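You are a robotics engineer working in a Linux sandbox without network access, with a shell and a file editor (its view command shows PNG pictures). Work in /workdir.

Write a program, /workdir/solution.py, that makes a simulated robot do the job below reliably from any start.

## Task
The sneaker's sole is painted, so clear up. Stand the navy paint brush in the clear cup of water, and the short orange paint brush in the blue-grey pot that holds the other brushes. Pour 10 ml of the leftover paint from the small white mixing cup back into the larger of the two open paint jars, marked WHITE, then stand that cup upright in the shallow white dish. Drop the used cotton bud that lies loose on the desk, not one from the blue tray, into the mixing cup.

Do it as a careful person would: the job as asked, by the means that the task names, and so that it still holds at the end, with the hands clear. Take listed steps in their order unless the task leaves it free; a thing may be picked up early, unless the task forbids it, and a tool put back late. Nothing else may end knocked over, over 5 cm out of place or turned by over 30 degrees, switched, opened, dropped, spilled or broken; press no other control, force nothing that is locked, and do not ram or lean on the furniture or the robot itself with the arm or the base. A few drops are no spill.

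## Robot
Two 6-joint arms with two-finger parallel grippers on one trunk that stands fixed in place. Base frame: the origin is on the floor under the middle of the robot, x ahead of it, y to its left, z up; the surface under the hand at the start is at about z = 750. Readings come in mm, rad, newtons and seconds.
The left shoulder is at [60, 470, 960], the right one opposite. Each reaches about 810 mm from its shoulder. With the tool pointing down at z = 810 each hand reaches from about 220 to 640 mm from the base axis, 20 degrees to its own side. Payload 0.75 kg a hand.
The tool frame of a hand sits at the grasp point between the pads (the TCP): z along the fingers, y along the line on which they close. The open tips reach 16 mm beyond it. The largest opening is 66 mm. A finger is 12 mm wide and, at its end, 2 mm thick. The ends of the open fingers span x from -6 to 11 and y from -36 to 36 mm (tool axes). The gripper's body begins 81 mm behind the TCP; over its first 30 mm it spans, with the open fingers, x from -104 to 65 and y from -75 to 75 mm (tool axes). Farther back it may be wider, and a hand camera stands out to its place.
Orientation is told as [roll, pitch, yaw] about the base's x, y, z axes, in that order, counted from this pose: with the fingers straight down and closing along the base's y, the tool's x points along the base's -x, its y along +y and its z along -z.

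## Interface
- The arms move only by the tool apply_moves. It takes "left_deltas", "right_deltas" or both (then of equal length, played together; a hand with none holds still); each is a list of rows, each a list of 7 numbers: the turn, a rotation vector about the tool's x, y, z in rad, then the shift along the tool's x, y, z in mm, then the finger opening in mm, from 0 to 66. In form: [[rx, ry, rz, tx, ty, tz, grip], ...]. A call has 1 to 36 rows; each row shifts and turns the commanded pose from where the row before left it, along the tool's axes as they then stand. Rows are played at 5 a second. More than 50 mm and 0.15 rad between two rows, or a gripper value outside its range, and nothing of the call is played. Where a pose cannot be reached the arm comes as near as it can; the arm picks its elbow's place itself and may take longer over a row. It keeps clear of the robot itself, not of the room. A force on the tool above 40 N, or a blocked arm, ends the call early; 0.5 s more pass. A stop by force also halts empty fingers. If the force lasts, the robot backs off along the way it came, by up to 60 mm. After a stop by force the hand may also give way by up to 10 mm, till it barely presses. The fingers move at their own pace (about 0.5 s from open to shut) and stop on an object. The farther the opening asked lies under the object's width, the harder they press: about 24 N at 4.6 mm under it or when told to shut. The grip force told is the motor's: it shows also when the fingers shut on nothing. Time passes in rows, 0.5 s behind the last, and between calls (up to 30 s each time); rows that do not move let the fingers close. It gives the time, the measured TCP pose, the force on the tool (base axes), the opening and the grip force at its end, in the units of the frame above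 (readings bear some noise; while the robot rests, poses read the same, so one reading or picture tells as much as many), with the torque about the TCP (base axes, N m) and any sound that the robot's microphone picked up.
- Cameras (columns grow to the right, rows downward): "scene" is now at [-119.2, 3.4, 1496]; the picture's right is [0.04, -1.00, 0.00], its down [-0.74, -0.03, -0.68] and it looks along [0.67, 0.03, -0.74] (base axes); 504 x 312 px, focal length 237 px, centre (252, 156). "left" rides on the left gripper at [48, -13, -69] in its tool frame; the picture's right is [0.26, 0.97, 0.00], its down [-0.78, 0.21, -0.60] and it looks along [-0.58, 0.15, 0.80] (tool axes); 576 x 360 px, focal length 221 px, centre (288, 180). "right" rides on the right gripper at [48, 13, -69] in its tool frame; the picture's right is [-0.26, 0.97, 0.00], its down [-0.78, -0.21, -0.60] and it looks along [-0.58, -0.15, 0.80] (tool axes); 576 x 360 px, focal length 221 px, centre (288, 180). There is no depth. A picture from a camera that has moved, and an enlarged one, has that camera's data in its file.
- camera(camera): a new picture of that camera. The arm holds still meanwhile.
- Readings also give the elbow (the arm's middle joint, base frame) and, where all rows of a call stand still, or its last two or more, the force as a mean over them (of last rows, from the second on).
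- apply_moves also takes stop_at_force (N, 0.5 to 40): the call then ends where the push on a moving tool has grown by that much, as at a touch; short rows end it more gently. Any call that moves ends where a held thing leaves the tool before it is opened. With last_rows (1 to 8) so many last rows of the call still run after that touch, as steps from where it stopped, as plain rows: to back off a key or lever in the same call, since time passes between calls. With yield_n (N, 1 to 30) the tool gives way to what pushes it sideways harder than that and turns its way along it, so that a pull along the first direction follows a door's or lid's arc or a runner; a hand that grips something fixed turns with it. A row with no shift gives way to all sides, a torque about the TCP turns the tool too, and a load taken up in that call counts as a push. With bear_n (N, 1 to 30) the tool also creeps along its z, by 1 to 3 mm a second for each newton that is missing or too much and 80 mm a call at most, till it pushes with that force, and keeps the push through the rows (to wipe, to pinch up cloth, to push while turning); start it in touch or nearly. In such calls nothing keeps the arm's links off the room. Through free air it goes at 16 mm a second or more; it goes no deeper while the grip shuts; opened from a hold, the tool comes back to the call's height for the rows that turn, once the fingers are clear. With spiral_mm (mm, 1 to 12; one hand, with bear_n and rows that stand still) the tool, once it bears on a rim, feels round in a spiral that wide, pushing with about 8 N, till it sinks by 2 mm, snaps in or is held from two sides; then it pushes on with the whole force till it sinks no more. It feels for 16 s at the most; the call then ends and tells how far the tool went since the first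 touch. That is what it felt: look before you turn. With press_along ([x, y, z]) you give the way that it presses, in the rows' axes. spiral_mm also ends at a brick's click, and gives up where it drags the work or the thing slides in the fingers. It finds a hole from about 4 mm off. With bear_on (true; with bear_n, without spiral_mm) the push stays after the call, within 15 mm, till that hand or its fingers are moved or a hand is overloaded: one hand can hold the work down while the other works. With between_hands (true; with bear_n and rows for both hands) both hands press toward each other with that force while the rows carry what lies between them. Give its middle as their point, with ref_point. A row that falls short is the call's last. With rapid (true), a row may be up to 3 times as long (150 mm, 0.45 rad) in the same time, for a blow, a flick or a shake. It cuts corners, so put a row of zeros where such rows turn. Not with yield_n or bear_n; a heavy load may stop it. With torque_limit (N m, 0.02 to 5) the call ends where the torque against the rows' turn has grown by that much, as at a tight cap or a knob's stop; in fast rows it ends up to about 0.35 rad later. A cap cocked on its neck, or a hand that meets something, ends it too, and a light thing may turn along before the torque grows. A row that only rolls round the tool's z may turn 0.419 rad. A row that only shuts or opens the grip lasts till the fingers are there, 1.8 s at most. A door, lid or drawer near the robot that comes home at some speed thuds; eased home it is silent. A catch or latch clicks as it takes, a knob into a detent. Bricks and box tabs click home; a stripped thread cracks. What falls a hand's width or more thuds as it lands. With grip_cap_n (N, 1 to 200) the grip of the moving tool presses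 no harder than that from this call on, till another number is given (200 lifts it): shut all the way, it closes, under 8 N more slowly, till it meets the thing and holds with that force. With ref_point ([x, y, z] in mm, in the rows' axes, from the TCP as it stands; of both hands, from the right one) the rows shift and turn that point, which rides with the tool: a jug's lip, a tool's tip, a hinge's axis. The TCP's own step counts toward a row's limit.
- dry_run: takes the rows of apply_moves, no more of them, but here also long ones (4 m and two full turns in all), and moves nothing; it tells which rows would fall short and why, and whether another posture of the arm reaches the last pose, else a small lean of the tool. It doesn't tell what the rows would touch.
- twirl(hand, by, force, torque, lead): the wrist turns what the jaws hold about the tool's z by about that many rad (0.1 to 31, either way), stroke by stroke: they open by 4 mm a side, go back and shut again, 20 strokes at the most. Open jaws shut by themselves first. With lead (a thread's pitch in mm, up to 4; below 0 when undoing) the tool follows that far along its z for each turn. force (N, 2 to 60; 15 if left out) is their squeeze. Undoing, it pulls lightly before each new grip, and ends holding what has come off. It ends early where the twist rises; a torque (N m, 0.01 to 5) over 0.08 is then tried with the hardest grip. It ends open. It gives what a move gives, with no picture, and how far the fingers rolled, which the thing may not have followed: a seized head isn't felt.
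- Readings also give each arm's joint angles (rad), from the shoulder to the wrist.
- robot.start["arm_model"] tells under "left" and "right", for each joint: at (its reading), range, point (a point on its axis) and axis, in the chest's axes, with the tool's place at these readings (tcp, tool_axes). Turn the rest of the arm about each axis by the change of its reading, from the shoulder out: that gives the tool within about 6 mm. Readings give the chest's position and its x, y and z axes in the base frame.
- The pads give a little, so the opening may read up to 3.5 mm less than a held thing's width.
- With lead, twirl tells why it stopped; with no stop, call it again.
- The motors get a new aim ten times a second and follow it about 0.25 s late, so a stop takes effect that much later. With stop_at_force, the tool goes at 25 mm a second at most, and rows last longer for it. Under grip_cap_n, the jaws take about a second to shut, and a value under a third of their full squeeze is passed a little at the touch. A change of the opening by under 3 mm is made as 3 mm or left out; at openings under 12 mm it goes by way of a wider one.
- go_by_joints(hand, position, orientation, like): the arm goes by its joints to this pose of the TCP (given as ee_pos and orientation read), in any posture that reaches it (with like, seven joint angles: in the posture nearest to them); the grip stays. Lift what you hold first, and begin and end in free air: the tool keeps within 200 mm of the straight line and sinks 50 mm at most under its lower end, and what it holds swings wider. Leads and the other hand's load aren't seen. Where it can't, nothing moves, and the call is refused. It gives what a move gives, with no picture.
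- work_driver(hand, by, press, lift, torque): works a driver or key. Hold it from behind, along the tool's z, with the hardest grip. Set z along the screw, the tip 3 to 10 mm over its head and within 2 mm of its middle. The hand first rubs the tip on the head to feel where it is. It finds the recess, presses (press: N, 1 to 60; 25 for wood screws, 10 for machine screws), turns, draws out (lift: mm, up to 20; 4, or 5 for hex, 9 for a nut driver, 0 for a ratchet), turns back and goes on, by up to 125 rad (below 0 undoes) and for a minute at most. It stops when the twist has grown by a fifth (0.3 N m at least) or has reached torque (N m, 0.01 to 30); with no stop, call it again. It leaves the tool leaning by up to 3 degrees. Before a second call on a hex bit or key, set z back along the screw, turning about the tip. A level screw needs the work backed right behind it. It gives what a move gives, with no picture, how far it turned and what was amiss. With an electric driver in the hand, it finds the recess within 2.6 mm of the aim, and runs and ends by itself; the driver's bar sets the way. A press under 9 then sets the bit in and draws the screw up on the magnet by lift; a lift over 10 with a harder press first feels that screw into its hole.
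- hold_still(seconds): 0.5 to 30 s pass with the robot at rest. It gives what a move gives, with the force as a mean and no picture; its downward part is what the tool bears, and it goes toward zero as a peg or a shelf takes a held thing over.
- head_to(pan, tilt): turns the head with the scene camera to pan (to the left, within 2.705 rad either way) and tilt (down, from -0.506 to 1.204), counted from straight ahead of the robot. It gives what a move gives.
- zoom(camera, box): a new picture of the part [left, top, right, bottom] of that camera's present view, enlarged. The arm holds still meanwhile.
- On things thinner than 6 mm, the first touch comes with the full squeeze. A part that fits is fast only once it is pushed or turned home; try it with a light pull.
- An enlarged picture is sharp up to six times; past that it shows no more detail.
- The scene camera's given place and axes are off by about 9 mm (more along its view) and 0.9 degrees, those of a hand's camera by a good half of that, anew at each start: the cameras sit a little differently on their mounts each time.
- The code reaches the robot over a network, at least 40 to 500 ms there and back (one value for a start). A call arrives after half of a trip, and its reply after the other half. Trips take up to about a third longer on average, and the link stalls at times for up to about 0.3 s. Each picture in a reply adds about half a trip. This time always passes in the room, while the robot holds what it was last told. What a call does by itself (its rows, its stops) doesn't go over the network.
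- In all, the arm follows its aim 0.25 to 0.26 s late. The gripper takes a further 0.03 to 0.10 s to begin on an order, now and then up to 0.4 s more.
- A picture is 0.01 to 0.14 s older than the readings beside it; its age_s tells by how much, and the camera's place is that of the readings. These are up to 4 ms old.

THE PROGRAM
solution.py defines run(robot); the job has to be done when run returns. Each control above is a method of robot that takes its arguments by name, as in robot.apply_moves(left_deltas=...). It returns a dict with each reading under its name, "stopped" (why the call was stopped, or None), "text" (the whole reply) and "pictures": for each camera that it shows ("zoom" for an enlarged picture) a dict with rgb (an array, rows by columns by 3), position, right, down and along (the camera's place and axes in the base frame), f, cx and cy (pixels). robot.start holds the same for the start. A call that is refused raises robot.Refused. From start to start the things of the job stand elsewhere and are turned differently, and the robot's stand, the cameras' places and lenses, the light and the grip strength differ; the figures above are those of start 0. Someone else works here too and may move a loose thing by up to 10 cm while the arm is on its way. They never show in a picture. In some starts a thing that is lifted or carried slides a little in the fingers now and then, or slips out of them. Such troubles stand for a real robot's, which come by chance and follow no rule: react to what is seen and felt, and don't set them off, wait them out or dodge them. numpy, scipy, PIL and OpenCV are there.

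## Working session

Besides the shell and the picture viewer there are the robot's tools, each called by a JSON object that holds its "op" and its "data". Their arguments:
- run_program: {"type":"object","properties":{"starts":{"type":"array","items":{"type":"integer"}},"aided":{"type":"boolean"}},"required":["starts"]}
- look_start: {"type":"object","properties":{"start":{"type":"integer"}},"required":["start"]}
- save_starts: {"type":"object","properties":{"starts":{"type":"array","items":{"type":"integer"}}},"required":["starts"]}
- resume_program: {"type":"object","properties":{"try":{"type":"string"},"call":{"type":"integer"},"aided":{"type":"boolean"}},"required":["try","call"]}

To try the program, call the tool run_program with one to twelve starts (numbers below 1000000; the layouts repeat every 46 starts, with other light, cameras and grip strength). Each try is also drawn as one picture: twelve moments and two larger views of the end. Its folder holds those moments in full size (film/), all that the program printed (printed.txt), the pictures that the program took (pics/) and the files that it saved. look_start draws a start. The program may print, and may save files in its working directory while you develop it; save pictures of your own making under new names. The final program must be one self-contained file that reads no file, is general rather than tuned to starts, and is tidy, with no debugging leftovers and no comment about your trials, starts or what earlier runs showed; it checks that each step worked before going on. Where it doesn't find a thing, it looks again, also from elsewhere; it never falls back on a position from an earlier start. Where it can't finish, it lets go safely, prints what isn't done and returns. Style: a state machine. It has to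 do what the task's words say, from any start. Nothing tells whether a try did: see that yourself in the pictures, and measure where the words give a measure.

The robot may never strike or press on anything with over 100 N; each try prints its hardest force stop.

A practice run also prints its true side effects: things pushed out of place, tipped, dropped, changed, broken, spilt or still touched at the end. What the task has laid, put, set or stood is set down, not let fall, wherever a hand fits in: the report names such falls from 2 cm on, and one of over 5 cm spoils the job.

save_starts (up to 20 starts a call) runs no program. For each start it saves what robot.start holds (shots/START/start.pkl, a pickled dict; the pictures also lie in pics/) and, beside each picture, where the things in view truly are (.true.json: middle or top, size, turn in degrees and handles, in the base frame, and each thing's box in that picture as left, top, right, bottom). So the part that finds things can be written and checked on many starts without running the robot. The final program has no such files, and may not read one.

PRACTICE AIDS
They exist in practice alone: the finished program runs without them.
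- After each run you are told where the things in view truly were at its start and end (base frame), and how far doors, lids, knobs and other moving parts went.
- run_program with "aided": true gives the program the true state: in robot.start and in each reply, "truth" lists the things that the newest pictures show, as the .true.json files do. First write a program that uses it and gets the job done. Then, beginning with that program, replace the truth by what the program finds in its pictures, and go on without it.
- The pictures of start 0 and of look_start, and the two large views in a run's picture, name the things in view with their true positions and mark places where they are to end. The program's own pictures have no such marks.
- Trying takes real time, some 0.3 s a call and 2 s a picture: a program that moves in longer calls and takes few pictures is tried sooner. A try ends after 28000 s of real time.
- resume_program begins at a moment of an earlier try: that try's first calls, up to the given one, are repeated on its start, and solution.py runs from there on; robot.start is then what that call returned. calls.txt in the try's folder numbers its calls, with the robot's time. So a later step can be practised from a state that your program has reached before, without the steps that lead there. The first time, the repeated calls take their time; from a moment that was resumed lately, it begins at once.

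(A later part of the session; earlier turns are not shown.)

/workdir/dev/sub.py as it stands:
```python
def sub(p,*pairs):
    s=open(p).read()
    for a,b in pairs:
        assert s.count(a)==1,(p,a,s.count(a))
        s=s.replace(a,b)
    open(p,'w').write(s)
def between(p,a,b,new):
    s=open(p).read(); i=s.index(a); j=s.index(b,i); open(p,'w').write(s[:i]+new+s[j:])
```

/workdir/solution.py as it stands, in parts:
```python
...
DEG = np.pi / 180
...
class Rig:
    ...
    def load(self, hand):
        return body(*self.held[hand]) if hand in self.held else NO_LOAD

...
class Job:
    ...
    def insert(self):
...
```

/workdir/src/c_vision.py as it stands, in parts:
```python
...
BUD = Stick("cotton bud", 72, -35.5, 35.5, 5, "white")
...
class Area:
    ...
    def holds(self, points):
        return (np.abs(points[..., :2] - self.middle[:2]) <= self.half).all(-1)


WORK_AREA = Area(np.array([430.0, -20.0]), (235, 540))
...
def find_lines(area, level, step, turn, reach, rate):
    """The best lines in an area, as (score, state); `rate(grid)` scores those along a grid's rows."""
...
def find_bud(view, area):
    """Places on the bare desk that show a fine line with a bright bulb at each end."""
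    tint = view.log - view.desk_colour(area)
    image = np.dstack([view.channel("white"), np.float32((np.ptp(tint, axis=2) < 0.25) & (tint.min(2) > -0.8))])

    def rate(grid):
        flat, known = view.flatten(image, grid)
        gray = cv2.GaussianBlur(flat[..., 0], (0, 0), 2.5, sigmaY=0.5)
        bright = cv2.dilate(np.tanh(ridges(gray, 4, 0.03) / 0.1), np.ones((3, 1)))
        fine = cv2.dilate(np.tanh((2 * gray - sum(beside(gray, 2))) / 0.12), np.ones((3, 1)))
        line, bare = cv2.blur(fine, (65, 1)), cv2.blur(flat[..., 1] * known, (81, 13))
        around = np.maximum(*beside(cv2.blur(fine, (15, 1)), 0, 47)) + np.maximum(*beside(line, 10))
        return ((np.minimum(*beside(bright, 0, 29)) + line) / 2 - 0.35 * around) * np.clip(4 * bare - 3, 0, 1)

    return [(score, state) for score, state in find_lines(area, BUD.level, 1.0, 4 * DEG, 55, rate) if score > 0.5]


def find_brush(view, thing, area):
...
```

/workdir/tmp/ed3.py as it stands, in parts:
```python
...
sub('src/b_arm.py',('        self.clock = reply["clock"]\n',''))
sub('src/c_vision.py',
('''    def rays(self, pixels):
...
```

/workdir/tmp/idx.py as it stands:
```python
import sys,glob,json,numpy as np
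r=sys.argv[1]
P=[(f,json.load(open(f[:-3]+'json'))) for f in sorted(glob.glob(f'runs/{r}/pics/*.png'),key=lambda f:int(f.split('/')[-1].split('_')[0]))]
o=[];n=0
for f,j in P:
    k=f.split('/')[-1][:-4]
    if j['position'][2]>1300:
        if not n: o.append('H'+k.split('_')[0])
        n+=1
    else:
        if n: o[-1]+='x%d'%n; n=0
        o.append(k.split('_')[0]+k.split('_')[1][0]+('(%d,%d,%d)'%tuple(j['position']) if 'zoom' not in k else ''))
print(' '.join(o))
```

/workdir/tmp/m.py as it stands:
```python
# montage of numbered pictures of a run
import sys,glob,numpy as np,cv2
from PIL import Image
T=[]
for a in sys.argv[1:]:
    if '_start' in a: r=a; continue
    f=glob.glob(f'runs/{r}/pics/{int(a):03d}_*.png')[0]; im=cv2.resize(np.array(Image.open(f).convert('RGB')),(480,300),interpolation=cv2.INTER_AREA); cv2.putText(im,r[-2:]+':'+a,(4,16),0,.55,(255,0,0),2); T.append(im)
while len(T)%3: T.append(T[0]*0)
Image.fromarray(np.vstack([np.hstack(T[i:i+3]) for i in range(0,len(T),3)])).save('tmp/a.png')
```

```bash
cd /workdir && ./py tmp/idx.py 042_start39 | tail -c 700
```

```text
78,1014) 646z 649l(248,153,1021) 650z 655r(387,-299,1060) 656z 659r(475,-313,1051) 660z 664r(246,-304,1032) 665z 670l(389,288,1033) 671z 674l(507,290,1024) 675z 678l(574,325,962) 679z 682l(561,223,957) 683z 686l(595,419,964) 687z 690l(247,296,1026) 691z 696r(389,-436,1034) 697z 700r(507,-440,1026) 701z 705r(249,-434,1031) 706z 711l(417,425,1033) 712z 715l(422,390,980) 716z 719l(446,377,977) 720z 723l(420,417,987) 724z 727l(512,425,1024) 728z 731l(561,413,972) 732z 737r(392,-290,1075) 738z H741x6 750l(592,396,954) 751z 754l(616,333,942) 755z H760x6 768l(603,512,935) 769z 772l(620,419,919) 773z 776l(603,514,958) 777z 783l(640,485,839) 788l(659,464,866) 793l(644,484,853) 799l(655,468,867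) H809
```

```bash
cd /workdir && ./py tmp/m.py 042_start39 755 769 777 783 799 751
```

```text
(no output)
```

View /workdir/tmp/a.png

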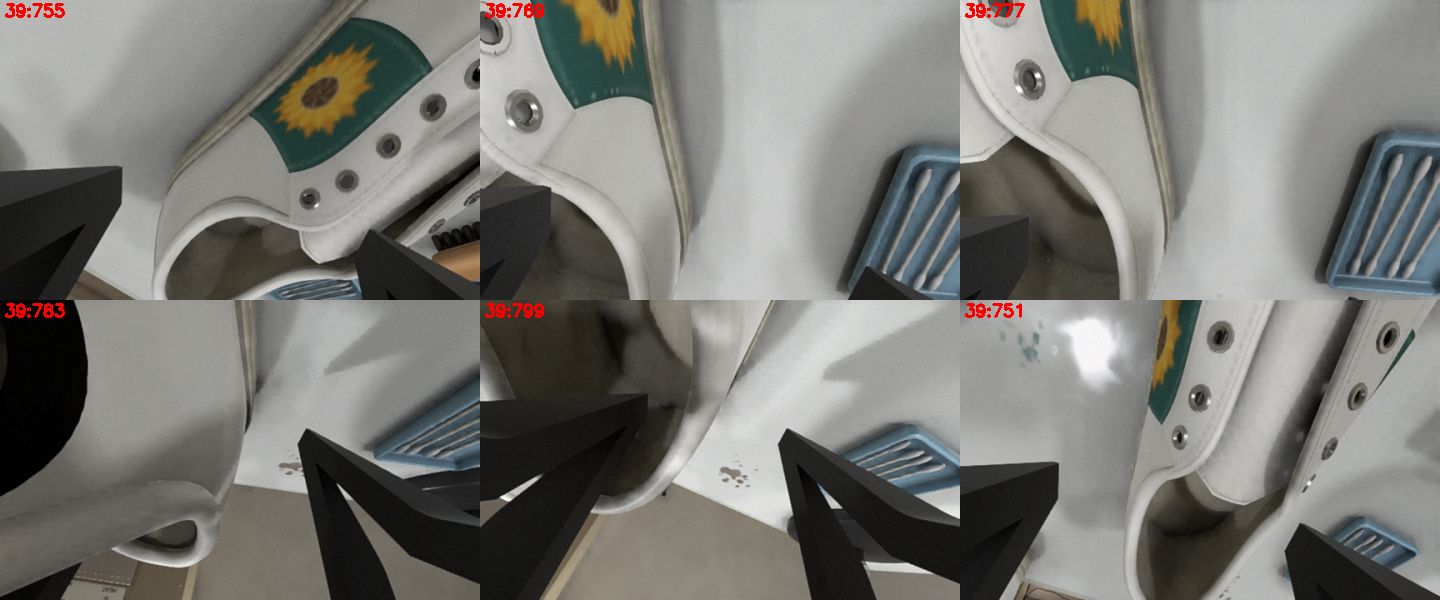

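```bash
cd /workdir && cat > tmp/ed1.py <<'EOF'
import sys; sys.path.insert(0,'dev')
from sub import sub
sub('src/c_vision.py',
('''    """Places on the bare desk that show a fine line with a bright bulb at each end."""''',
 '''    """Places on the bare desk, within the work area, that show a fine line with a bright bulb at each end."""'''),
("""    return [(score, state) for score, state in find_lines(area, BUD.level, 1.0, 4 * DEG, 55, rate) if score > 0.5]
""","""    return [(score, state) for score, state in find_lines(area, BUD.level, 1.0, 4 * DEG, 55, rate)
            if score > 0.5 and WORK_AREA.holds(state)]
"""))
EOF
./py tmp/ed1.py; ./mk; ./py tmp/lint.py; awk 'length>120' solution.py
./py - <<'EOF'
import glob,json,numpy as np
R={}
for f in glob.glob('/workdir/shots/*/pics/*.true.json')+glob.glob('/workdir/shots/*/*.true.json'):
    j=json.load(open(f)); s=f.split('/')[3]
    T=j if isinstance(j,list) else j.get('things',j)
    for t in T:
        if isinstance(t,dict): R.setdefault(t['name'],{})[s]=t.get('centre') or t.get('middle') or t.get('top')
for n,v in R.items():
    if any(k in n for k in ('bud','sneaker','shoe','pot','dish')):
        a=np.array([x for x in v.values() if x]); print(n,len(a),a.min(0),a.max(0))
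EOF
```

```text
once: []
unused top: []
attr never read []
undefined set()
brush pot 30 [ 455. -325.  800.] [ 555. -175.  800.]
white paint dish 30 [237. 115. 764.] [402. 425. 764.]
cotton bud 25 [408. -91. 752.] [590. 165. 752.]
brown sneaker 3 [ 579. -435.  801.] [ 629. -335.  801.]
```

```bash
cd /workdir && cp solution.py old/clean_043.py && tail -5 solution.py
```

```text
    return "left" if spot[1] > 0 else "right"


def run(robot):
    Job(robot).run()
```

{"op": "run_program", "data": {"starts": [78,79,80,81,82,83,84,85,86,87,88,89]}}

```text
start 78: the program ran to its end; ended at 503 s after 348 calls; force stops 0; side effects: none; picture: runs/043_start78/film.png
truly, at the start (base frame, mm): navy paint brush middle [315.0, -383.0, 753.0], turned 101.0 degrees; rinsing cup middle [503.0, -91.0, 793.0], turned 97.0 degrees; short orange paint brush middle [283.0, -205.0, 753.0], turned 153.0 degrees; brush pot middle [505.0, -325.0, 800.0], turned 180.0 degrees; mixing cup middle [355.0, 146.0, 773.0], turned -13.0 degrees; white paint jar middle [310.0, 58.0, 771.0], turned 83.0 degrees; white paint dish middle [241.0, 256.0, 764.0], turned 28.0 degrees; cotton bud middle [578.0, -43.0, 752.0], turned 120.0 degrees; red paint brush middle [484.0, -332.0, 838.0], turned 179.0 degrees; yellow paint brush middle [484.0, -319.0, 837.0], turned -178.0 degrees; wax dauber middle [492.0, -242.0, 785.0], turned 180.0 degrees; yellow jar cap middle [484.0, 246.0, 789.0], turned -90.0 degrees; yellow paint jar middle [484.0, 246.0, 771.0], turned -90.0 degrees; folded cleaning cloth middle [555.0, 110.0, 753.0], its own corners [[617.0, 180.0, 751.0], [610.0, 180.0, 753.0], [611.0, 176.0, 754.0], [615.0, 173.0, 756.0]], 27% lying open; open wax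 tin middle [590.0, -295.0, 760.0], turned 180.0 degrees; red jar cap middle [547.0, 266.0, 789.0], turned -90.0 degrees
truly, at the end (base frame, mm): navy paint brush middle [472.0, -82.0, 844.0], turned -17.0 degrees; rinsing cup middle [503.0, -91.0, 793.0], turned 97.0 degrees; short orange paint brush middle [522.0, -325.0, 822.0], turned 52.0 degrees; brush pot middle [505.0, -325.0, 800.0], turned 180.0 degrees; mixing cup middle [240.0, 256.0, 780.0], turned -164.0 degrees; white paint jar middle [310.0, 58.0, 771.0], turned 83.0 degrees; white paint dish middle [241.0, 256.0, 764.0], turned 28.0 degrees; cotton bud middle [237.0, 273.0, 797.0], turned 106.0 degrees; black jar cap middle [486.0, 322.0, 789.0], turned -90.0 degrees; sponge middle [520.0, 530.0, 766.0]; small spray bottle middle [530.0, 670.0, 862.0], turned -150.0 degrees; black paint jar middle [486.0, 322.0, 771.0], turned -90.0 degrees; yellow jar cap middle [484.0, 246.0, 789.0], turned -90.0 degrees; wax dauber middle [492.0, -242.0, 785.0], turned 180.0 degrees; yellow paint jar middle [484.0, 246.0, 771.0], turned -90.0 degrees; red jar cap middle [547.0, 266.0, 789.0], turned -90.0 degrees
truly, parts that move: middle desk drawer slides from 0 (shut) to 220 (open) mm: 0 at the start, 0 to 0 on the way, 0 at the end; small spray bottle trigger turns from 0 (shut) to 20 (open) degrees: -0 at the start, -0 to -0 on the way, -0 at the end; right desk drawer slides from 0 (shut) to 220 (open) mm: 0 at the start, 0 to 0 on the way, 0 at the end
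trouble: the orange brush does not show where it was expected
by its level the jar has got 9.5 ml

start 79: the program ran to its end; ended at 897 s after 463 calls; force stops 0; side effects: none; picture: runs/043_start79/film.png
truly, at the start (base frame, mm): navy paint brush middle [320.0, -200.0, 753.0], turned -91.0 degrees; rinsing cup middle [476.0, -10.0, 793.0], turned 33.0 degrees; short orange paint brush middle [348.0, -109.0, 753.0], turned -91.0 degrees; brush pot middle [505.0, -275.0, 800.0], turned 180.0 degrees; mixing cup middle [336.0, 144.0, 773.0], turned -40.0 degrees; white paint jar middle [327.0, 225.0, 771.0], turned 7.0 degrees; white paint dish middle [351.0, 341.0, 764.0], turned -148.0 degrees; cotton bud middle [574.0, -42.0, 752.0], turned 132.0 degrees; yellow jar cap middle [484.0, 296.0, 789.0], turned -90.0 degrees; red paint brush middle [485.0, -282.0, 838.0], turned 179.0 degrees; yellow paint brush middle [484.0, -269.0, 837.0], turned -178.0 degrees; yellow paint jar middle [484.0, 296.0, 771.0], turned -90.0 degrees; black jar cap middle [486.0, 372.0, 789.0], turned -90.0 degrees; wax dauber middle [492.0, -192.0, 785.0], turned 180.0 degrees; red jar cap middle [547.0, 316.0, 789.0], turned -90.0 degrees; black paint jar middle [486.0, 372.0, 771.0], turned -90.0 degrees
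truly, at the end (base frame, mm): rinsing cup middle [476.0, -10.0, 793.0], turned 33.0 degrees; short orange paint brush middle [522.0, -275.0, 822.0], turned 56.0 degrees; brush pot middle [505.0, -275.0, 800.0], turned 180.0 degrees; mixing cup middle [351.0, 341.0, 780.0], turned -61.0 degrees; white paint jar middle [327.0, 225.0, 771.0], turned 7.0 degrees; white paint dish middle [351.0, 341.0, 764.0], turned -148.0 degrees; cotton bud middle [346.0, 360.0, 800.0], turned 105.0 degrees; black jar cap middle [486.0, 372.0, 789.0], turned -90.0 degrees; black paint jar middle [486.0, 372.0, 771.0], turned -90.0 degrees; yellow jar cap middle [484.0, 296.0, 789.0], turned -90.0 degrees; sponge middle [520.0, 580.0, 766.0]; yellow paint jar middle [484.0, 296.0, 771.0], turned -90.0 degrees; red jar cap middle [547.0, 316.0, 789.0], turned -90.0 degrees; small spray bottle middle [530.0, 720.0, 862.0], turned -150.0 degrees; red paint jar middle [547.0, 316.0, 771.0], turned -90.0 degrees; green jar cap middle [610.0, 328.0, 789.0], turned -90.0 degrees
truly, parts that move: middle desk drawer slides from 0 (shut) to 220 (open) mm: 0 at the start, 0 to 0 on the way, 0 at the end; kitchen scale tare button slides from 0 (shut) to 2 (open) mm: -0 at the start, -0 to -0 on the way, -0 at the end; small spray bottle trigger turns from 0 (shut) to 20 (open) degrees: -0 at the start, -0 to -0 on the way, -0 at the end
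by its level the jar has got 9.6 ml
trouble: the cotton bud is not in the hand
trouble: the cotton bud is not in the hand
trouble: the right arm was stopped: stopped in row 5 (right hand): the held thing left the tool; the commanded pose is now the measured one
trouble: the cotton bud is not in the hand

start 80: the program ran to its end; ended at 604 s after 424 calls; force stops 0; side effects: none; picture: runs/043_start80/film.png
truly, at the start (base frame, mm): navy paint brush middle [234.0, -315.0, 753.0], turned 101.0 degrees; rinsing cup middle [471.0, -62.0, 793.0], turned -94.0 degrees; short orange paint brush middle [349.0, 33.0, 753.0], turned -57.0 degrees; brush pot middle [505.0, -275.0, 800.0], turned 180.0 degrees; mixing cup middle [247.0, -2.0, 773.0], turned -129.0 degrees; white paint jar middle [356.0, 135.0, 771.0], turned -87.0 degrees; white paint dish middle [259.0, 156.0, 764.0], turned -90.0 degrees; cotton bud middle [525.0, 42.0, 752.0], turned 45.0 degrees; yellow paint brush middle [484.0, -269.0, 837.0], turned -178.0 degrees; wax dauber middle [492.0, -192.0, 785.0], turned -180.0 degrees; yellow jar cap middle [484.0, 296.0, 789.0], turned -90.0 degrees; yellow paint jar middle [484.0, 296.0, 771.0], turned -90.0 degrees; folded cleaning cloth middle [555.0, 160.0, 753.0], its own corners [[617.0, 230.0, 751.0], [610.0, 231.0, 753.0], [611.0, 227.0, 754.0], [615.0, 223.0, 756.0]], 27% lying open; red jar cap middle [547.0, 316.0, 789.0], turned -90.0 degrees; black jar cap middle [486.0, 372.0, 789.0], turned -90.0 degrees; red paint jar middle [547.0, 316.0, 771.0], turned -90.0 degrees
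truly, at the end (base frame, mm): navy paint brush middle [440.0, -66.0, 842.0], turned 8.0 degrees; rinsing cup middle [471.0, -62.0, 793.0], turned -94.0 degrees; short orange paint brush middle [522.0, -270.0, 822.0], turned 75.0 degrees; brush pot middle [505.0, -275.0, 800.0], turned 180.0 degrees; mixing cup middle [260.0, 156.0, 780.0], turned -129.0 degrees; white paint jar middle [356.0, 135.0, 771.0], turned -87.0 degrees; white paint dish middle [259.0, 156.0, 764.0], turned -90.0 degrees; cotton bud middle [255.0, 141.0, 796.0], turned -102.0 degrees; black jar cap middle [486.0, 372.0, 789.0], turned -90.0 degrees; black paint jar middle [486.0, 372.0, 771.0], turned -90.0 degrees; yellow jar cap middle [484.0, 296.0, 789.0], turned -90.0 degrees; sponge middle [520.0, 580.0, 766.0]; yellow paint jar middle [484.0, 296.0, 771.0], turned -90.0 degrees; red jar cap middle [547.0, 316.0, 789.0], turned -90.0 degrees; kitchen scale tare button middle [504.0, -655.0, 769.0], slid to -0.0 (shut 0.0, open 2.0); small spray bottle middle [530.0, 720.0, 862.0], turned -150.0 degrees
truly, parts that move: kitchen scale tare button slides from 0 (shut) to 2 (open) mm: -0 at the start, -0 to -0 on the way, -0 at the end; middle desk drawer slides from 0 (shut) to 220 (open) mm: 0 at the start, 0 to 0 on the way, 0 at the end; right desk drawer slides from 0 (shut) to 220 (open) mm: 0 at the start, 0 to 0 on the way, 0 at the end; small spray bottle trigger turns from 0 (shut) to 20 (open) degrees: -0 at the start, -0 to -0 on the way, -0 at the end
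trouble: the right hand does not meet the desk
trouble: the right hand does not meet the desk
trouble: the right hand does not meet the desk
trouble: the right arm was stopped: stopped in row 7 (right hand): the held thing left the tool; the commanded pose is now the measured one
trouble: the navy brush is not in the hand
trouble: the navy brush does not show in the cup of water
by its level the jar has got 9.8 ml

start 81: the program ran to its end; ended at 460 s after 315 calls; force stops 0; side effects: none; picture: runs/043_start81/film.png
truly, at the start (base frame, mm): navy paint brush middle [291.0, -300.0, 753.0], turned 4.0 degrees; rinsing cup middle [464.0, -32.0, 793.0], turned 73.0 degrees; short orange paint brush middle [325.0, -205.0, 753.0], turned -113.0 degrees; brush pot middle [505.0, -325.0, 800.0], turned 180.0 degrees; mixing cup middle [368.0, 113.0, 773.0], turned 50.0 degrees; white paint jar middle [351.0, 220.0, 771.0], turned 139.0 degrees; white paint dish middle [252.0, 119.0, 764.0], turned -20.0 degrees; cotton bud middle [590.0, -37.0, 752.0], turned -97.0 degrees; yellow jar cap middle [484.0, 246.0, 789.0], turned -90.0 degrees; yellow paint brush middle [484.0, -319.0, 837.0], turned -178.0 degrees; yellow paint jar middle [484.0, 246.0, 771.0], turned -90.0 degrees; wax dauber middle [492.0, -242.0, 785.0], turned 180.0 degrees; black jar cap middle [486.0, 322.0, 789.0], turned -90.0 degrees; red jar cap middle [547.0, 266.0, 789.0], turned -90.0 degrees; folded cleaning cloth middle [555.0, 110.0, 753.0], its own corners [[617.0, 180.0, 751.0], [610.0, 180.0, 753.0], [611.0, 176.0, 754.0], [615.0, 173.0, 756.0]], 27% lying open; black paint jar middle [486.0, 322.0, 771.0], turned -90.0 degrees
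truly, at the end (base frame, mm): navy paint brush middle [431.0, -29.0, 844.0], turned 0.0 degrees; rinsing cup middle [464.0, -32.0, 793.0], turned 73.0 degrees; brush pot middle [505.0, -325.0, 800.0], turned 180.0 degrees; mixing cup middle [252.0, 120.0, 780.0], turned -133.0 degrees; white paint jar middle [351.0, 220.0, 771.0], turned 139.0 degrees; white paint dish middle [252.0, 119.0, 764.0], turned -20.0 degrees; cotton bud middle [253.0, 139.0, 800.0], turned 88.0 degrees; black jar cap middle [486.0, 322.0, 789.0], turned -90.0 degrees; sponge middle [520.0, 530.0, 766.0]; black paint jar middle [486.0, 322.0, 771.0], turned -90.0 degrees; small spray bottle middle [530.0, 670.0, 862.0], turned -150.0 degrees; yellow jar cap middle [484.0, 246.0, 789.0], turned -90.0 degrees; yellow paint jar middle [484.0, 246.0, 771.0], turned -90.0 degrees; wax dauber middle [492.0, -242.0, 785.0], turned 180.0 degrees; red jar cap middle [547.0, 266.0, 789.0], turned -90.0 degrees; right desk drawer middle [309.0, -535.0, 633.0], slid to 0.0 (shut 0.0, open 220.0)
truly, parts that move: middle desk drawer slides from 0 (shut) to 220 (open) mm: 0 at the start, 0 to 0 on the way, 0 at the end; small spray bottle trigger turns from 0 (shut) to 20 (open) degrees: -0 at the start, -0 to -0 on the way, -0 at the end; right desk drawer slides from 0 (shut) to 220 (open) mm: 0 at the start, 0 to 0 on the way, 0 at the end
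by its level the jar has got 9.4 ml

start 82: the program ran to its end; ended at 567 s after 378 calls; force stops 0; side effects: none; picture: runs/043_start82/film.png
truly, at the start (base frame, mm): navy paint brush middle [288.0, -313.0, 753.0], turned 137.0 degrees; rinsing cup middle [437.0, -160.0, 793.0], turned -177.0 degrees; short orange paint brush middle [309.0, -118.0, 753.0], turned -56.0 degrees; brush pot middle [455.0, -325.0, 800.0], turned 180.0 degrees; mixing cup middle [226.0, 47.0, 773.0], turned 0.0 degrees; white paint jar middle [359.0, 22.0, 771.0], turned 54.0 degrees; white paint dish middle [223.0, 330.0, 764.0], turned -114.0 degrees; cotton bud middle [473.0, -29.0, 752.0], turned -161.0 degrees; red paint brush middle [434.0, -332.0, 838.0], turned 179.0 degrees; yellow paint brush middle [434.0, -319.0, 837.0], turned -178.0 degrees; yellow jar cap middle [434.0, 246.0, 789.0], turned -90.0 degrees; wax dauber middle [442.0, -242.0, 785.0], turned 180.0 degrees; folded cleaning cloth middle [505.0, 110.0, 753.0], its own corners [[567.0, 180.0, 751.0], [560.0, 180.0, 753.0], [561.0, 176.0, 754.0], [565.0, 173.0, 756.0]], 27% lying open; yellow paint jar middle [434.0, 246.0, 771.0], turned -90.0 degrees; red jar cap middle [497.0, 266.0, 789.0], turned -90.0 degrees; black jar cap middle [436.0, 322.0, 789.0], turned -90.0 degrees
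truly, at the end (base frame, mm): navy paint brush middle [404.0, -160.0, 844.0], turned -4.0 degrees; rinsing cup middle [437.0, -160.0, 793.0], turned -177.0 degrees; short orange paint brush middle [470.0, -329.0, 821.0], turned 39.0 degrees; brush pot middle [455.0, -325.0, 800.0], turned 180.0 degrees; mixing cup middle [295.0, 273.0, 780.0], turned 59.0 degrees; white paint jar middle [359.0, 22.0, 771.0], turned 54.0 degrees; white paint dish middle [296.0, 273.0, 764.0], turned -112.0 degrees; cotton bud middle [293.0, 264.0, 792.0], turned -90.0 degrees; red paint brush middle [434.0, -330.0, 837.0], turned 179.0 degrees; yellow paint brush middle [434.0, -319.0, 837.0], turned -178.0 degrees; black jar cap middle [436.0, 322.0, 789.0], turned -90.0 degrees; sponge middle [470.0, 530.0, 766.0]; small spray bottle middle [480.0, 670.0, 862.0], turned -150.0 degrees; black paint jar middle [436.0, 322.0, 771.0], turned -90.0 degrees; yellow jar cap middle [434.0, 246.0, 789.0], turned -90.0 degrees; wax dauber middle [442.0, -242.0, 785.0], turned 180.0 degrees
truly, parts that move: small spray bottle trigger turns from 0 (shut) to 20 (open) degrees: -0 at the start, -0 to -0 on the way, -0 at the end
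by its level the jar has got 10.0 ml
trouble: the left arm was stopped: stopped in row 5 (left hand): the held thing left the tool; the commanded pose is now the measured one
trouble: the cotton bud is not in the hand

start 83: the program ran to its end; ended at 432 s after 299 calls; force stops 1, the hardest at 40 N; side effects: none; picture: runs/043_start83/film.png
truly, at the start (base frame, mm): navy paint brush middle [398.0, -436.0, 753.0], turned -91.0 degrees; rinsing cup middle [461.0, -122.0, 793.0], turned 165.0 degrees; short orange paint brush middle [333.0, -73.0, 753.0], turned 93.0 degrees; brush pot middle [505.0, -325.0, 800.0], turned 180.0 degrees; mixing cup middle [227.0, -8.0, 773.0], turned 85.0 degrees; white paint jar middle [387.0, 125.0, 771.0], turned 13.0 degrees; white paint dish middle [287.0, 169.0, 764.0], turned 97.0 degrees; cotton bud middle [568.0, -26.0, 752.0], turned -130.0 degrees; red paint brush middle [484.0, -332.0, 838.0], turned 179.0 degrees; yellow paint brush middle [484.0, -319.0, 837.0], turned -178.0 degrees; wax dauber middle [492.0, -242.0, 785.0], turned 180.0 degrees; yellow jar cap middle [484.0, 246.0, 789.0], turned -90.0 degrees; yellow paint jar middle [484.0, 246.0, 771.0], turned -90.0 degrees; folded cleaning cloth middle [555.0, 110.0, 753.0], its own corners [[617.0, 180.0, 751.0], [610.0, 180.0, 753.0], [611.0, 176.0, 754.0], [615.0, 173.0, 756.0]], 27% lying open; red jar cap middle [547.0, 266.0, 789.0], turned -90.0 degrees; black jar cap middle [486.0, 322.0, 789.0], turned -90.0 degrees
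truly, at the end (base frame, mm): navy paint brush middle [437.0, -101.0, 842.0], turned -46.0 degrees; rinsing cup middle [460.0, -123.0, 793.0], turned 165.0 degrees; brush pot middle [505.0, -325.0, 800.0], turned 180.0 degrees; mixing cup middle [289.0, 171.0, 780.0], turned 133.0 degrees; white paint jar middle [387.0, 125.0, 771.0], turned 13.0 degrees; white paint dish middle [287.0, 169.0, 764.0], turned 98.0 degrees; cotton bud middle [292.0, 190.0, 799.0], turned 62.0 degrees; black jar cap middle [486.0, 322.0, 789.0], turned -90.0 degrees; sponge middle [520.0, 530.0, 766.0]; black paint jar middle [486.0, 322.0, 771.0], turned -90.0 degrees; small spray bottle middle [530.0, 670.0, 862.0], turned -150.0 degrees; yellow jar cap middle [484.0, 246.0, 789.0], turned -90.0 degrees; yellow paint jar middle [484.0, 246.0, 771.0], turned -90.0 degrees; wax dauber middle [492.0, -242.0, 785.0], turned 180.0 degrees; red jar cap middle [547.0, 266.0, 789.0], turned -90.0 degrees; right desk drawer middle [309.0, -535.0, 633.0], slid to 0.0 (shut 0.0, open 220.0)
truly, parts that move: middle desk drawer slides from 0 (shut) to 220 (open) mm: 0 at the start, 0 to 0 on the way, 0 at the end; right desk drawer slides from 0 (shut) to 220 (open) mm: 0 at the start, 0 to 0 on the way, 0 at the end; small spray bottle trigger turns from 0 (shut) to 20 (open) degrees: -0 at the start, -0 to -0 on the way, -0 at the end
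by its level the jar has got 10.1 ml
trouble: the right arm was stopped: stopped in row 4 (right hand): the force on the tool passed its limit at 40 N (the readings are from after the stop); the commanded pose is now the measured one

start 84: the program ran to its end; ended at 524 s after 320 calls; force stops 0; side effects: none; picture: runs/043_start84/film.png
truly, at the start (base frame, mm): navy paint brush middle [226.0, -300.0, 753.0], turned -93.0 degrees; rinsing cup middle [465.0, -113.0, 793.0], turned -163.0 degrees; short orange paint brush middle [285.0, -106.0, 753.0], turned 27.0 degrees; brush pot middle [505.0, -275.0, 800.0], turned 180.0 degrees; mixing cup middle [233.0, 108.0, 773.0], turned -150.0 degrees; white paint jar middle [399.0, 225.0, 771.0], turned -154.0 degrees; white paint dish middle [299.0, 386.0, 764.0], turned -154.0 degrees; cotton bud middle [474.0, 40.0, 752.0], turned 69.0 degrees; red paint brush middle [485.0, -282.0, 838.0], turned 179.0 degrees; yellow paint brush middle [484.0, -269.0, 837.0], turned -178.0 degrees; yellow jar cap middle [484.0, 296.0, 789.0], turned -90.0 degrees; wax dauber middle [492.0, -192.0, 785.0], turned 180.0 degrees; yellow paint jar middle [484.0, 296.0, 771.0], turned -90.0 degrees; folded cleaning cloth middle [555.0, 160.0, 753.0], its own corners [[617.0, 230.0, 751.0], [610.0, 230.0, 753.0], [611.0, 226.0, 754.0], [615.0, 223.0, 756.0]], 27% lying open; red jar cap middle [547.0, 316.0, 789.0], turned -90.0 degrees; black jar cap middle [486.0, 372.0, 789.0], turned -90.0 degrees
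truly, at the end (base frame, mm): rinsing cup middle [465.0, -113.0, 793.0], turned -163.0 degrees; short orange paint brush middle [521.0, -270.0, 822.0], turned 73.0 degrees; brush pot middle [505.0, -275.0, 800.0], turned 180.0 degrees; mixing cup middle [390.0, 370.0, 780.0], turned -61.0 degrees; white paint jar middle [399.0, 225.0, 771.0], turned -154.0 degrees; white paint dish middle [392.0, 371.0, 764.0], turned -151.0 degrees; cotton bud middle [385.0, 388.0, 799.0], turned 107.0 degrees; black jar cap middle [486.0, 372.0, 789.0], turned -90.0 degrees; black paint jar middle [486.0, 372.0, 771.0], turned -90.0 degrees; yellow jar cap middle [484.0, 296.0, 789.0], turned -90.0 degrees; sponge middle [520.0, 580.0, 766.0]; yellow paint jar middle [484.0, 296.0, 771.0], turned -90.0 degrees; red jar cap middle [547.0, 316.0, 789.0], turned -90.0 degrees; kitchen scale tare button middle [504.0, -655.0, 769.0], slid to -0.0 (shut 0.0, open 2.0); small spray bottle middle [530.0, 720.0, 862.0], turned -150.0 degrees; red paint jar middle [547.0, 316.0, 771.0], turned -90.0 degrees
truly, parts that move: kitchen scale tare button slides from 0 (shut) to 2 (open) mm: -0 at the start, -0 to -0 on the way, -0 at the end; left desk drawer slides from 0 (shut) to 220 (open) mm: 0 at the start, 0 to 0 on the way, 0 at the end; middle desk drawer slides from 0 (shut) to 220 (open) mm: 0 at the start, 0 to 0 on the way, 0 at the end; right desk drawer slides from 0 (shut) to 220 (open) mm: 0 at the start, 0 to 0 on the way, 0 at the end
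by its level the jar has got 10.2 ml

start 85: the program ran to its end; ended at 513 s after 332 calls; force stops 0; side effects: none; picture: runs/043_start85/film.png
truly, at the start (base frame, mm): navy paint brush middle [299.0, -362.0, 753.0], turned 61.0 degrees; rinsing cup middle [434.0, -96.0, 793.0], turned -55.0 degrees; short orange paint brush middle [249.0, -128.0, 753.0], turned 152.0 degrees; brush pot middle [455.0, -275.0, 800.0], turned 180.0 degrees; mixing cup middle [244.0, 59.0, 773.0], turned 126.0 degrees; white paint jar middle [235.0, 150.0, 771.0], turned -160.0 degrees; white paint dish middle [383.0, 188.0, 764.0], turned 14.0 degrees; cotton bud middle [445.0, 31.0, 752.0], turned -12.0 degrees; red paint brush middle [435.0, -282.0, 838.0], turned 179.0 degrees; yellow paint brush middle [434.0, -269.0, 837.0], turned -178.0 degrees; folded cleaning cloth middle [505.0, 160.0, 753.0], its own corners [[567.0, 230.0, 751.0], [560.0, 230.0, 753.0], [561.0, 226.0, 754.0], [565.0, 223.0, 756.0]], 27% lying open; yellow jar cap middle [434.0, 296.0, 789.0], turned -90.0 degrees; wax dauber middle [442.0, -192.0, 785.0], turned 180.0 degrees; yellow paint jar middle [434.0, 296.0, 771.0], turned -90.0 degrees; red jar cap middle [497.0, 316.0, 789.0], turned -90.0 degrees; red paint jar middle [497.0, 316.0, 771.0], turned -90.0 degrees
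truly, at the end (base frame, mm): rinsing cup middle [434.0, -96.0, 793.0], turned -55.0 degrees; short orange paint brush middle [471.0, -269.0, 822.0], turned 76.0 degrees; brush pot middle [455.0, -275.0, 800.0], turned 180.0 degrees; mixing cup middle [382.0, 189.0, 780.0], turned -128.0 degrees; white paint jar middle [235.0, 150.0, 771.0], turned -160.0 degrees; white paint dish middle [383.0, 188.0, 764.0], turned 14.0 degrees; cotton bud middle [385.0, 209.0, 799.0], turned -102.0 degrees; red paint brush middle [434.0, -281.0, 837.0], turned 178.0 degrees; black jar cap middle [436.0, 372.0, 789.0], turned -90.0 degrees; yellow paint brush middle [434.0, -269.0, 837.0], turned -178.0 degrees; black paint jar middle [436.0, 372.0, 771.0], turned -90.0 degrees; yellow jar cap middle [434.0, 296.0, 789.0], turned -90.0 degrees; sponge middle [470.0, 580.0, 766.0]; yellow paint jar middle [434.0, 296.0, 771.0], turned -90.0 degrees; red jar cap middle [497.0, 316.0, 789.0], turned -90.0 degrees; kitchen scale tare button middle [454.0, -655.0, 769.0], slid to -0.0 (shut 0.0, open 2.0)
truly, parts that move: kitchen scale tare button slides from 0 (shut) to 2 (open) mm: -0 at the start, -0 to -0 on the way, -0 at the end
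by its level the jar has got 9.5 ml

start 86: the program ran to its end; ended at 506 s after 312 calls; force stops 0; side effects: none; picture: runs/043_start86/film.png
truly, at the start (base frame, mm): navy paint brush middle [393.0, -373.0, 753.0], turned -93.0 degrees; rinsing cup middle [522.0, -79.0, 793.0], turned -120.0 degrees; short orange paint brush middle [283.0, -70.0, 753.0], turned -111.0 degrees; brush pot middle [555.0, -275.0, 800.0], turned 180.0 degrees; mixing cup middle [319.0, 77.0, 773.0], turned 47.0 degrees; white paint jar middle [439.0, 123.0, 771.0], turned 178.0 degrees; white paint dish middle [444.0, 257.0, 764.0], turned 57.0 degrees; cotton bud middle [540.0, 32.0, 752.0], turned -50.0 degrees; red paint brush middle [535.0, -282.0, 838.0], turned 179.0 degrees; yellow paint brush middle [534.0, -269.0, 837.0], turned -178.0 degrees; wax dauber middle [542.0, -192.0, 785.0], turned 180.0 degrees; yellow jar cap middle [534.0, 296.0, 789.0], turned -90.0 degrees; yellow paint jar middle [534.0, 296.0, 771.0], turned -90.0 degrees; folded cleaning cloth middle [605.0, 160.0, 753.0], its own corners [[667.0, 230.0, 751.0], [660.0, 230.0, 753.0], [661.0, 226.0, 754.0], [665.0, 223.0, 756.0]], 27% lying open; middle desk drawer middle [359.0, 75.0, 633.0], slid to 0.0 (shut 0.0, open 220.0); red jar cap middle [597.0, 316.0, 789.0], turned -90.0 degrees
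truly, at the end (base frame, mm): rinsing cup middle [522.0, -79.0, 793.0], turned -120.0 degrees; short orange paint brush middle [571.0, -276.0, 821.0], turned 50.0 degrees; brush pot middle [555.0, -275.0, 800.0], turned 180.0 degrees; mixing cup middle [396.0, 218.0, 780.0], turned -69.0 degrees; white paint jar middle [439.0, 123.0, 771.0], turned 178.0 degrees; white paint dish middle [396.0, 216.0, 764.0], turned 55.0 degrees; cotton bud middle [394.0, 209.0, 792.0], turned 91.0 degrees; black jar cap middle [536.0, 372.0, 789.0], turned -90.0 degrees; black paint jar middle [536.0, 372.0, 771.0], turned -90.0 degrees; yellow jar cap middle [534.0, 296.0, 789.0], turned -90.0 degrees; yellow paint jar middle [534.0, 296.0, 771.0], turned -90.0 degrees; sponge middle [570.0, 580.0, 766.0]; kitchen scale tare button middle [554.0, -655.0, 769.0], slid to -0.0 (shut 0.0, open 2.0); right desk drawer middle [359.0, -485.0, 633.0], slid to 0.0 (shut 0.0, open 220.0); red jar cap middle [597.0, 316.0, 789.0], turned -90.0 degrees; small spray bottle middle [580.0, 720.0, 862.0], turned -150.0 degrees
truly, parts that move: middle desk drawer slides from 0 (shut) to 220 (open) mm: 0 at the start, 0 to 0 on the way, 0 at the end; right desk drawer slides from 0 (shut) to 220 (open) mm: 0 at the start, 0 to 0 on the way, 0 at the end; kitchen scale tare button slides from 0 (shut) to 2 (open) mm: -0 at the start, -0 to -0 on the way, -0 at the end
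by its level the jar has got 9.8 ml

start 87: the program ran to its end; ended at 621 s after 323 calls; force stops 0; side effects: none; picture: runs/043_start87/film.png
truly, at the start (base frame, mm): navy paint brush middle [262.0, -246.0, 753.0], turned -45.0 degrees; rinsing cup middle [493.0, -170.0, 793.0], turned 5.0 degrees; short orange paint brush middle [390.0, -75.0, 753.0], turned 2.0 degrees; brush pot middle [505.0, -325.0, 800.0], turned 180.0 degrees; mixing cup middle [251.0, 72.0, 773.0], turned 146.0 degrees; white paint jar middle [404.0, 190.0, 771.0], turned 7.0 degrees; white paint dish middle [323.0, 286.0, 764.0], turned 125.0 degrees; cotton bud middle [519.0, -48.0, 752.0], turned -88.0 degrees; yellow jar cap middle [484.0, 246.0, 789.0], turned -90.0 degrees; red paint brush middle [485.0, -332.0, 838.0], turned 179.0 degrees; yellow paint brush middle [484.0, -319.0, 837.0], turned -178.0 degrees; yellow paint jar middle [484.0, 246.0, 771.0], turned -90.0 degrees; folded cleaning cloth middle [555.0, 110.0, 753.0], its own corners [[617.0, 180.0, 751.0], [610.0, 181.0, 753.0], [611.0, 177.0, 754.0], [615.0, 173.0, 756.0]], 27% lying open; red jar cap middle [547.0, 266.0, 789.0], turned -90.0 degrees; black jar cap middle [486.0, 322.0, 789.0], turned -90.0 degrees; wax dauber middle [492.0, -242.0, 785.0], turned -180.0 degrees
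truly, at the end (base frame, mm): rinsing cup middle [495.0, -170.0, 793.0], turned 5.0 degrees; short orange paint brush middle [519.0, -316.0, 822.0], turned 89.0 degrees; brush pot middle [505.0, -325.0, 800.0], turned 180.0 degrees; mixing cup middle [323.0, 288.0, 780.0], turned -164.0 degrees; white paint jar middle [404.0, 190.0, 771.0], turned 7.0 degrees; white paint dish middle [323.0, 287.0, 764.0], turned 125.0 degrees; cotton bud middle [324.0, 308.0, 800.0], turned -88.0 degrees; black jar cap middle [486.0, 322.0, 789.0], turned -90.0 degrees; sponge middle [520.0, 530.0, 766.0]; black paint jar middle [486.0, 322.0, 771.0], turned -90.0 degrees; small spray bottle middle [530.0, 670.0, 862.0], turned -150.0 degrees; yellow jar cap middle [484.0, 246.0, 789.0], turned -90.0 degrees; yellow paint jar middle [484.0, 246.0, 771.0], turned -90.0 degrees; wax dauber middle [492.0, -242.0, 785.0], turned -180.0 degrees; red jar cap middle [547.0, 266.0, 789.0], turned -90.0 degrees; right desk drawer middle [309.0, -535.0, 633.0], slid to 0.0 (shut 0.0, open 220.0)
truly, parts that move: middle desk drawer slides from 0 (shut) to 220 (open) mm: 0 at the start, 0 to 0 on the way, 0 at the end; right desk drawer slides from 0 (shut) to 220 (open) mm: 0 at the start, 0 to 0 on the way, 0 at the end; small spray bottle trigger turns from 0 (shut) to 20 (open) degrees: -0 at the start, -0 to -0 on the way, -0 at the end
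trouble: the right arm fell short of a pose
by its level the jar has got 10.0 ml

start 88: the program ran to its end; ended at 571 s after 345 calls; force stops 0; side effects: none; picture: runs/043_start88/film.png
truly, at the start (base frame, mm): navy paint brush middle [335.0, -297.0, 753.0], turned 50.0 degrees; rinsing cup middle [491.0, -7.0, 793.0], turned -4.0 degrees; short orange paint brush middle [244.0, -52.0, 753.0], turned -112.0 degrees; brush pot middle [505.0, -225.0, 800.0], turned 180.0 degrees; mixing cup middle [265.0, 196.0, 773.0], turned 10.0 degrees; white paint jar middle [402.0, 356.0, 771.0], turned -65.0 degrees; white paint dish middle [271.0, 375.0, 764.0], turned 104.0 degrees; cotton bud middle [495.0, 82.0, 752.0], turned -9.0 degrees; yellow paint brush middle [484.0, -219.0, 837.0], turned -178.0 degrees; wax dauber middle [492.0, -142.0, 785.0], turned -180.0 degrees; yellow jar cap middle [484.0, 346.0, 789.0], turned -90.0 degrees; yellow paint jar middle [484.0, 346.0, 771.0], turned -90.0 degrees; black jar cap middle [486.0, 422.0, 789.0], turned -90.0 degrees; red jar cap middle [547.0, 366.0, 789.0], turned -90.0 degrees; folded cleaning cloth middle [555.0, 210.0, 753.0], its own corners [[617.0, 280.0, 751.0], [610.0, 281.0, 753.0], [611.0, 277.0, 754.0], [615.0, 273.0, 756.0]], 27% lying open; black paint jar middle [486.0, 422.0, 771.0], turned -90.0 degrees
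truly, at the end (base frame, mm): navy paint brush middle [522.0, -12.0, 842.0], turned 170.0 degrees; rinsing cup middle [491.0, -7.0, 793.0], turned -4.0 degrees; short orange paint brush middle [522.0, -224.0, 822.0], turned 60.0 degrees; brush pot middle [505.0, -225.0, 800.0], turned 180.0 degrees; mixing cup middle [272.0, 375.0, 780.0], turned 42.0 degrees; white paint jar middle [402.0, 356.0, 771.0], turned -65.0 degrees; white paint dish middle [271.0, 375.0, 764.0], turned 104.0 degrees; cotton bud middle [259.0, 388.0, 799.0], turned -45.0 degrees; black jar cap middle [486.0, 422.0, 789.0], turned -90.0 degrees; yellow jar cap middle [484.0, 346.0, 789.0], turned -90.0 degrees; black paint jar middle [486.0, 422.0, 771.0], turned -90.0 degrees; yellow paint jar middle [484.0, 346.0, 771.0], turned -90.0 degrees; kitchen scale tare button middle [504.0, -605.0, 769.0], slid to -0.0 (shut 0.0, open 2.0); red jar cap middle [547.0, 366.0, 789.0], turned -90.0 degrees; red paint jar middle [547.0, 366.0, 771.0], turned -90.0 degrees; sponge middle [520.0, 630.0, 766.0]
truly, parts that move: kitchen scale tare button slides from 0 (shut) to 2 (open) mm: -0 at the start, -0 to -0 on the way, -0 at the end; middle desk drawer slides from 0 (shut) to 220 (open) mm: 0 at the start, 0 to 0 on the way, 0 at the end; left desk drawer slides from 0 (shut) to 220 (open) mm: 0 at the start, 0 to 0 on the way, 0 at the end
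trouble: the navy brush does not show where it was expected
by its level the jar has got 9.6 ml

start 89: the program ran to its end; ended at 560 s after 327 calls; force stops 0; side effects: none; picture: runs/043_start89/film.png
truly, at the start (base frame, mm): navy paint brush middle [267.0, -327.0, 753.0], turned 38.0 degrees; rinsing cup middle [497.0, -87.0, 793.0], turned 74.0 degrees; short orange paint brush middle [314.0, -150.0, 753.0], turned 171.0 degrees; brush pot middle [505.0, -325.0, 800.0], turned 180.0 degrees; mixing cup middle [397.0, -81.0, 773.0], turned 93.0 degrees; white paint jar middle [378.0, 124.0, 771.0], turned -21.0 degrees; white paint dish middle [392.0, 320.0, 764.0], turned 116.0 degrees; cotton bud middle [547.0, 10.0, 752.0], turned 148.0 degrees; yellow jar cap middle [484.0, 246.0, 789.0], turned -90.0 degrees; yellow paint jar middle [484.0, 246.0, 771.0], turned -90.0 degrees; folded cleaning cloth middle [555.0, 110.0, 753.0], its own corners [[617.0, 180.0, 751.0], [610.0, 181.0, 753.0], [611.0, 177.0, 754.0], [615.0, 173.0, 756.0]], 27% lying open; red jar cap middle [547.0, 266.0, 789.0], turned -90.0 degrees; black jar cap middle [486.0, 322.0, 789.0], turned -90.0 degrees; yellow paint brush middle [484.0, -319.0, 837.0], turned -178.0 degrees; red paint jar middle [547.0, 266.0, 771.0], turned -90.0 degrees; black paint jar middle [486.0, 322.0, 771.0], turned -90.0 degrees
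truly, at the end (base frame, mm): navy paint brush middle [470.0, -70.0, 842.0], turned -35.0 degrees; rinsing cup middle [497.0, -87.0, 793.0], turned 74.0 degrees; brush pot middle [505.0, -325.0, 800.0], turned 180.0 degrees; mixing cup middle [394.0, 319.0, 780.0], turned -174.0 degrees; white paint jar middle [378.0, 124.0, 771.0], turned -21.0 degrees; white paint dish middle [392.0, 320.0, 764.0], turned 116.0 degrees; cotton bud middle [398.0, 337.0, 799.0], turned 80.0 degrees; black jar cap middle [486.0, 322.0, 789.0], turned -90.0 degrees; sponge middle [520.0, 530.0, 766.0]; small spray bottle middle [530.0, 670.0, 862.0], turned -150.0 degrees; black paint jar middle [486.0, 322.0, 771.0], turned -90.0 degrees; yellow jar cap middle [484.0, 246.0, 789.0], turned -90.0 degrees; wax dauber middle [492.0, -242.0, 785.0], turned -180.0 degrees; yellow paint jar middle [484.0, 246.0, 771.0], turned -90.0 degrees; red jar cap middle [547.0, 266.0, 789.0], turned -90.0 degrees; right desk drawer middle [309.0, -535.0, 633.0], slid to 0.0 (shut 0.0, open 220.0)
truly, parts that move: small spray bottle trigger turns from 0 (shut) to 20 (open) degrees: -0 at the start, -0 to -0 on the way, -0 at the end; right desk drawer slides from 0 (shut) to 220 (open) mm: 0 at the start, 0 to 0 on the way, 0 at the end
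by its level the jar has got 11.2 ml
```

```bash
cd /workdir && ./py tmp/sheet2.py 043_start{78,79,80,81,82,83} && cp tmp/a.png tmp/a1.png && ./py tmp/sheet2.py 043_start{84,85,86,87,88,89}
```

```text
(no output)
```

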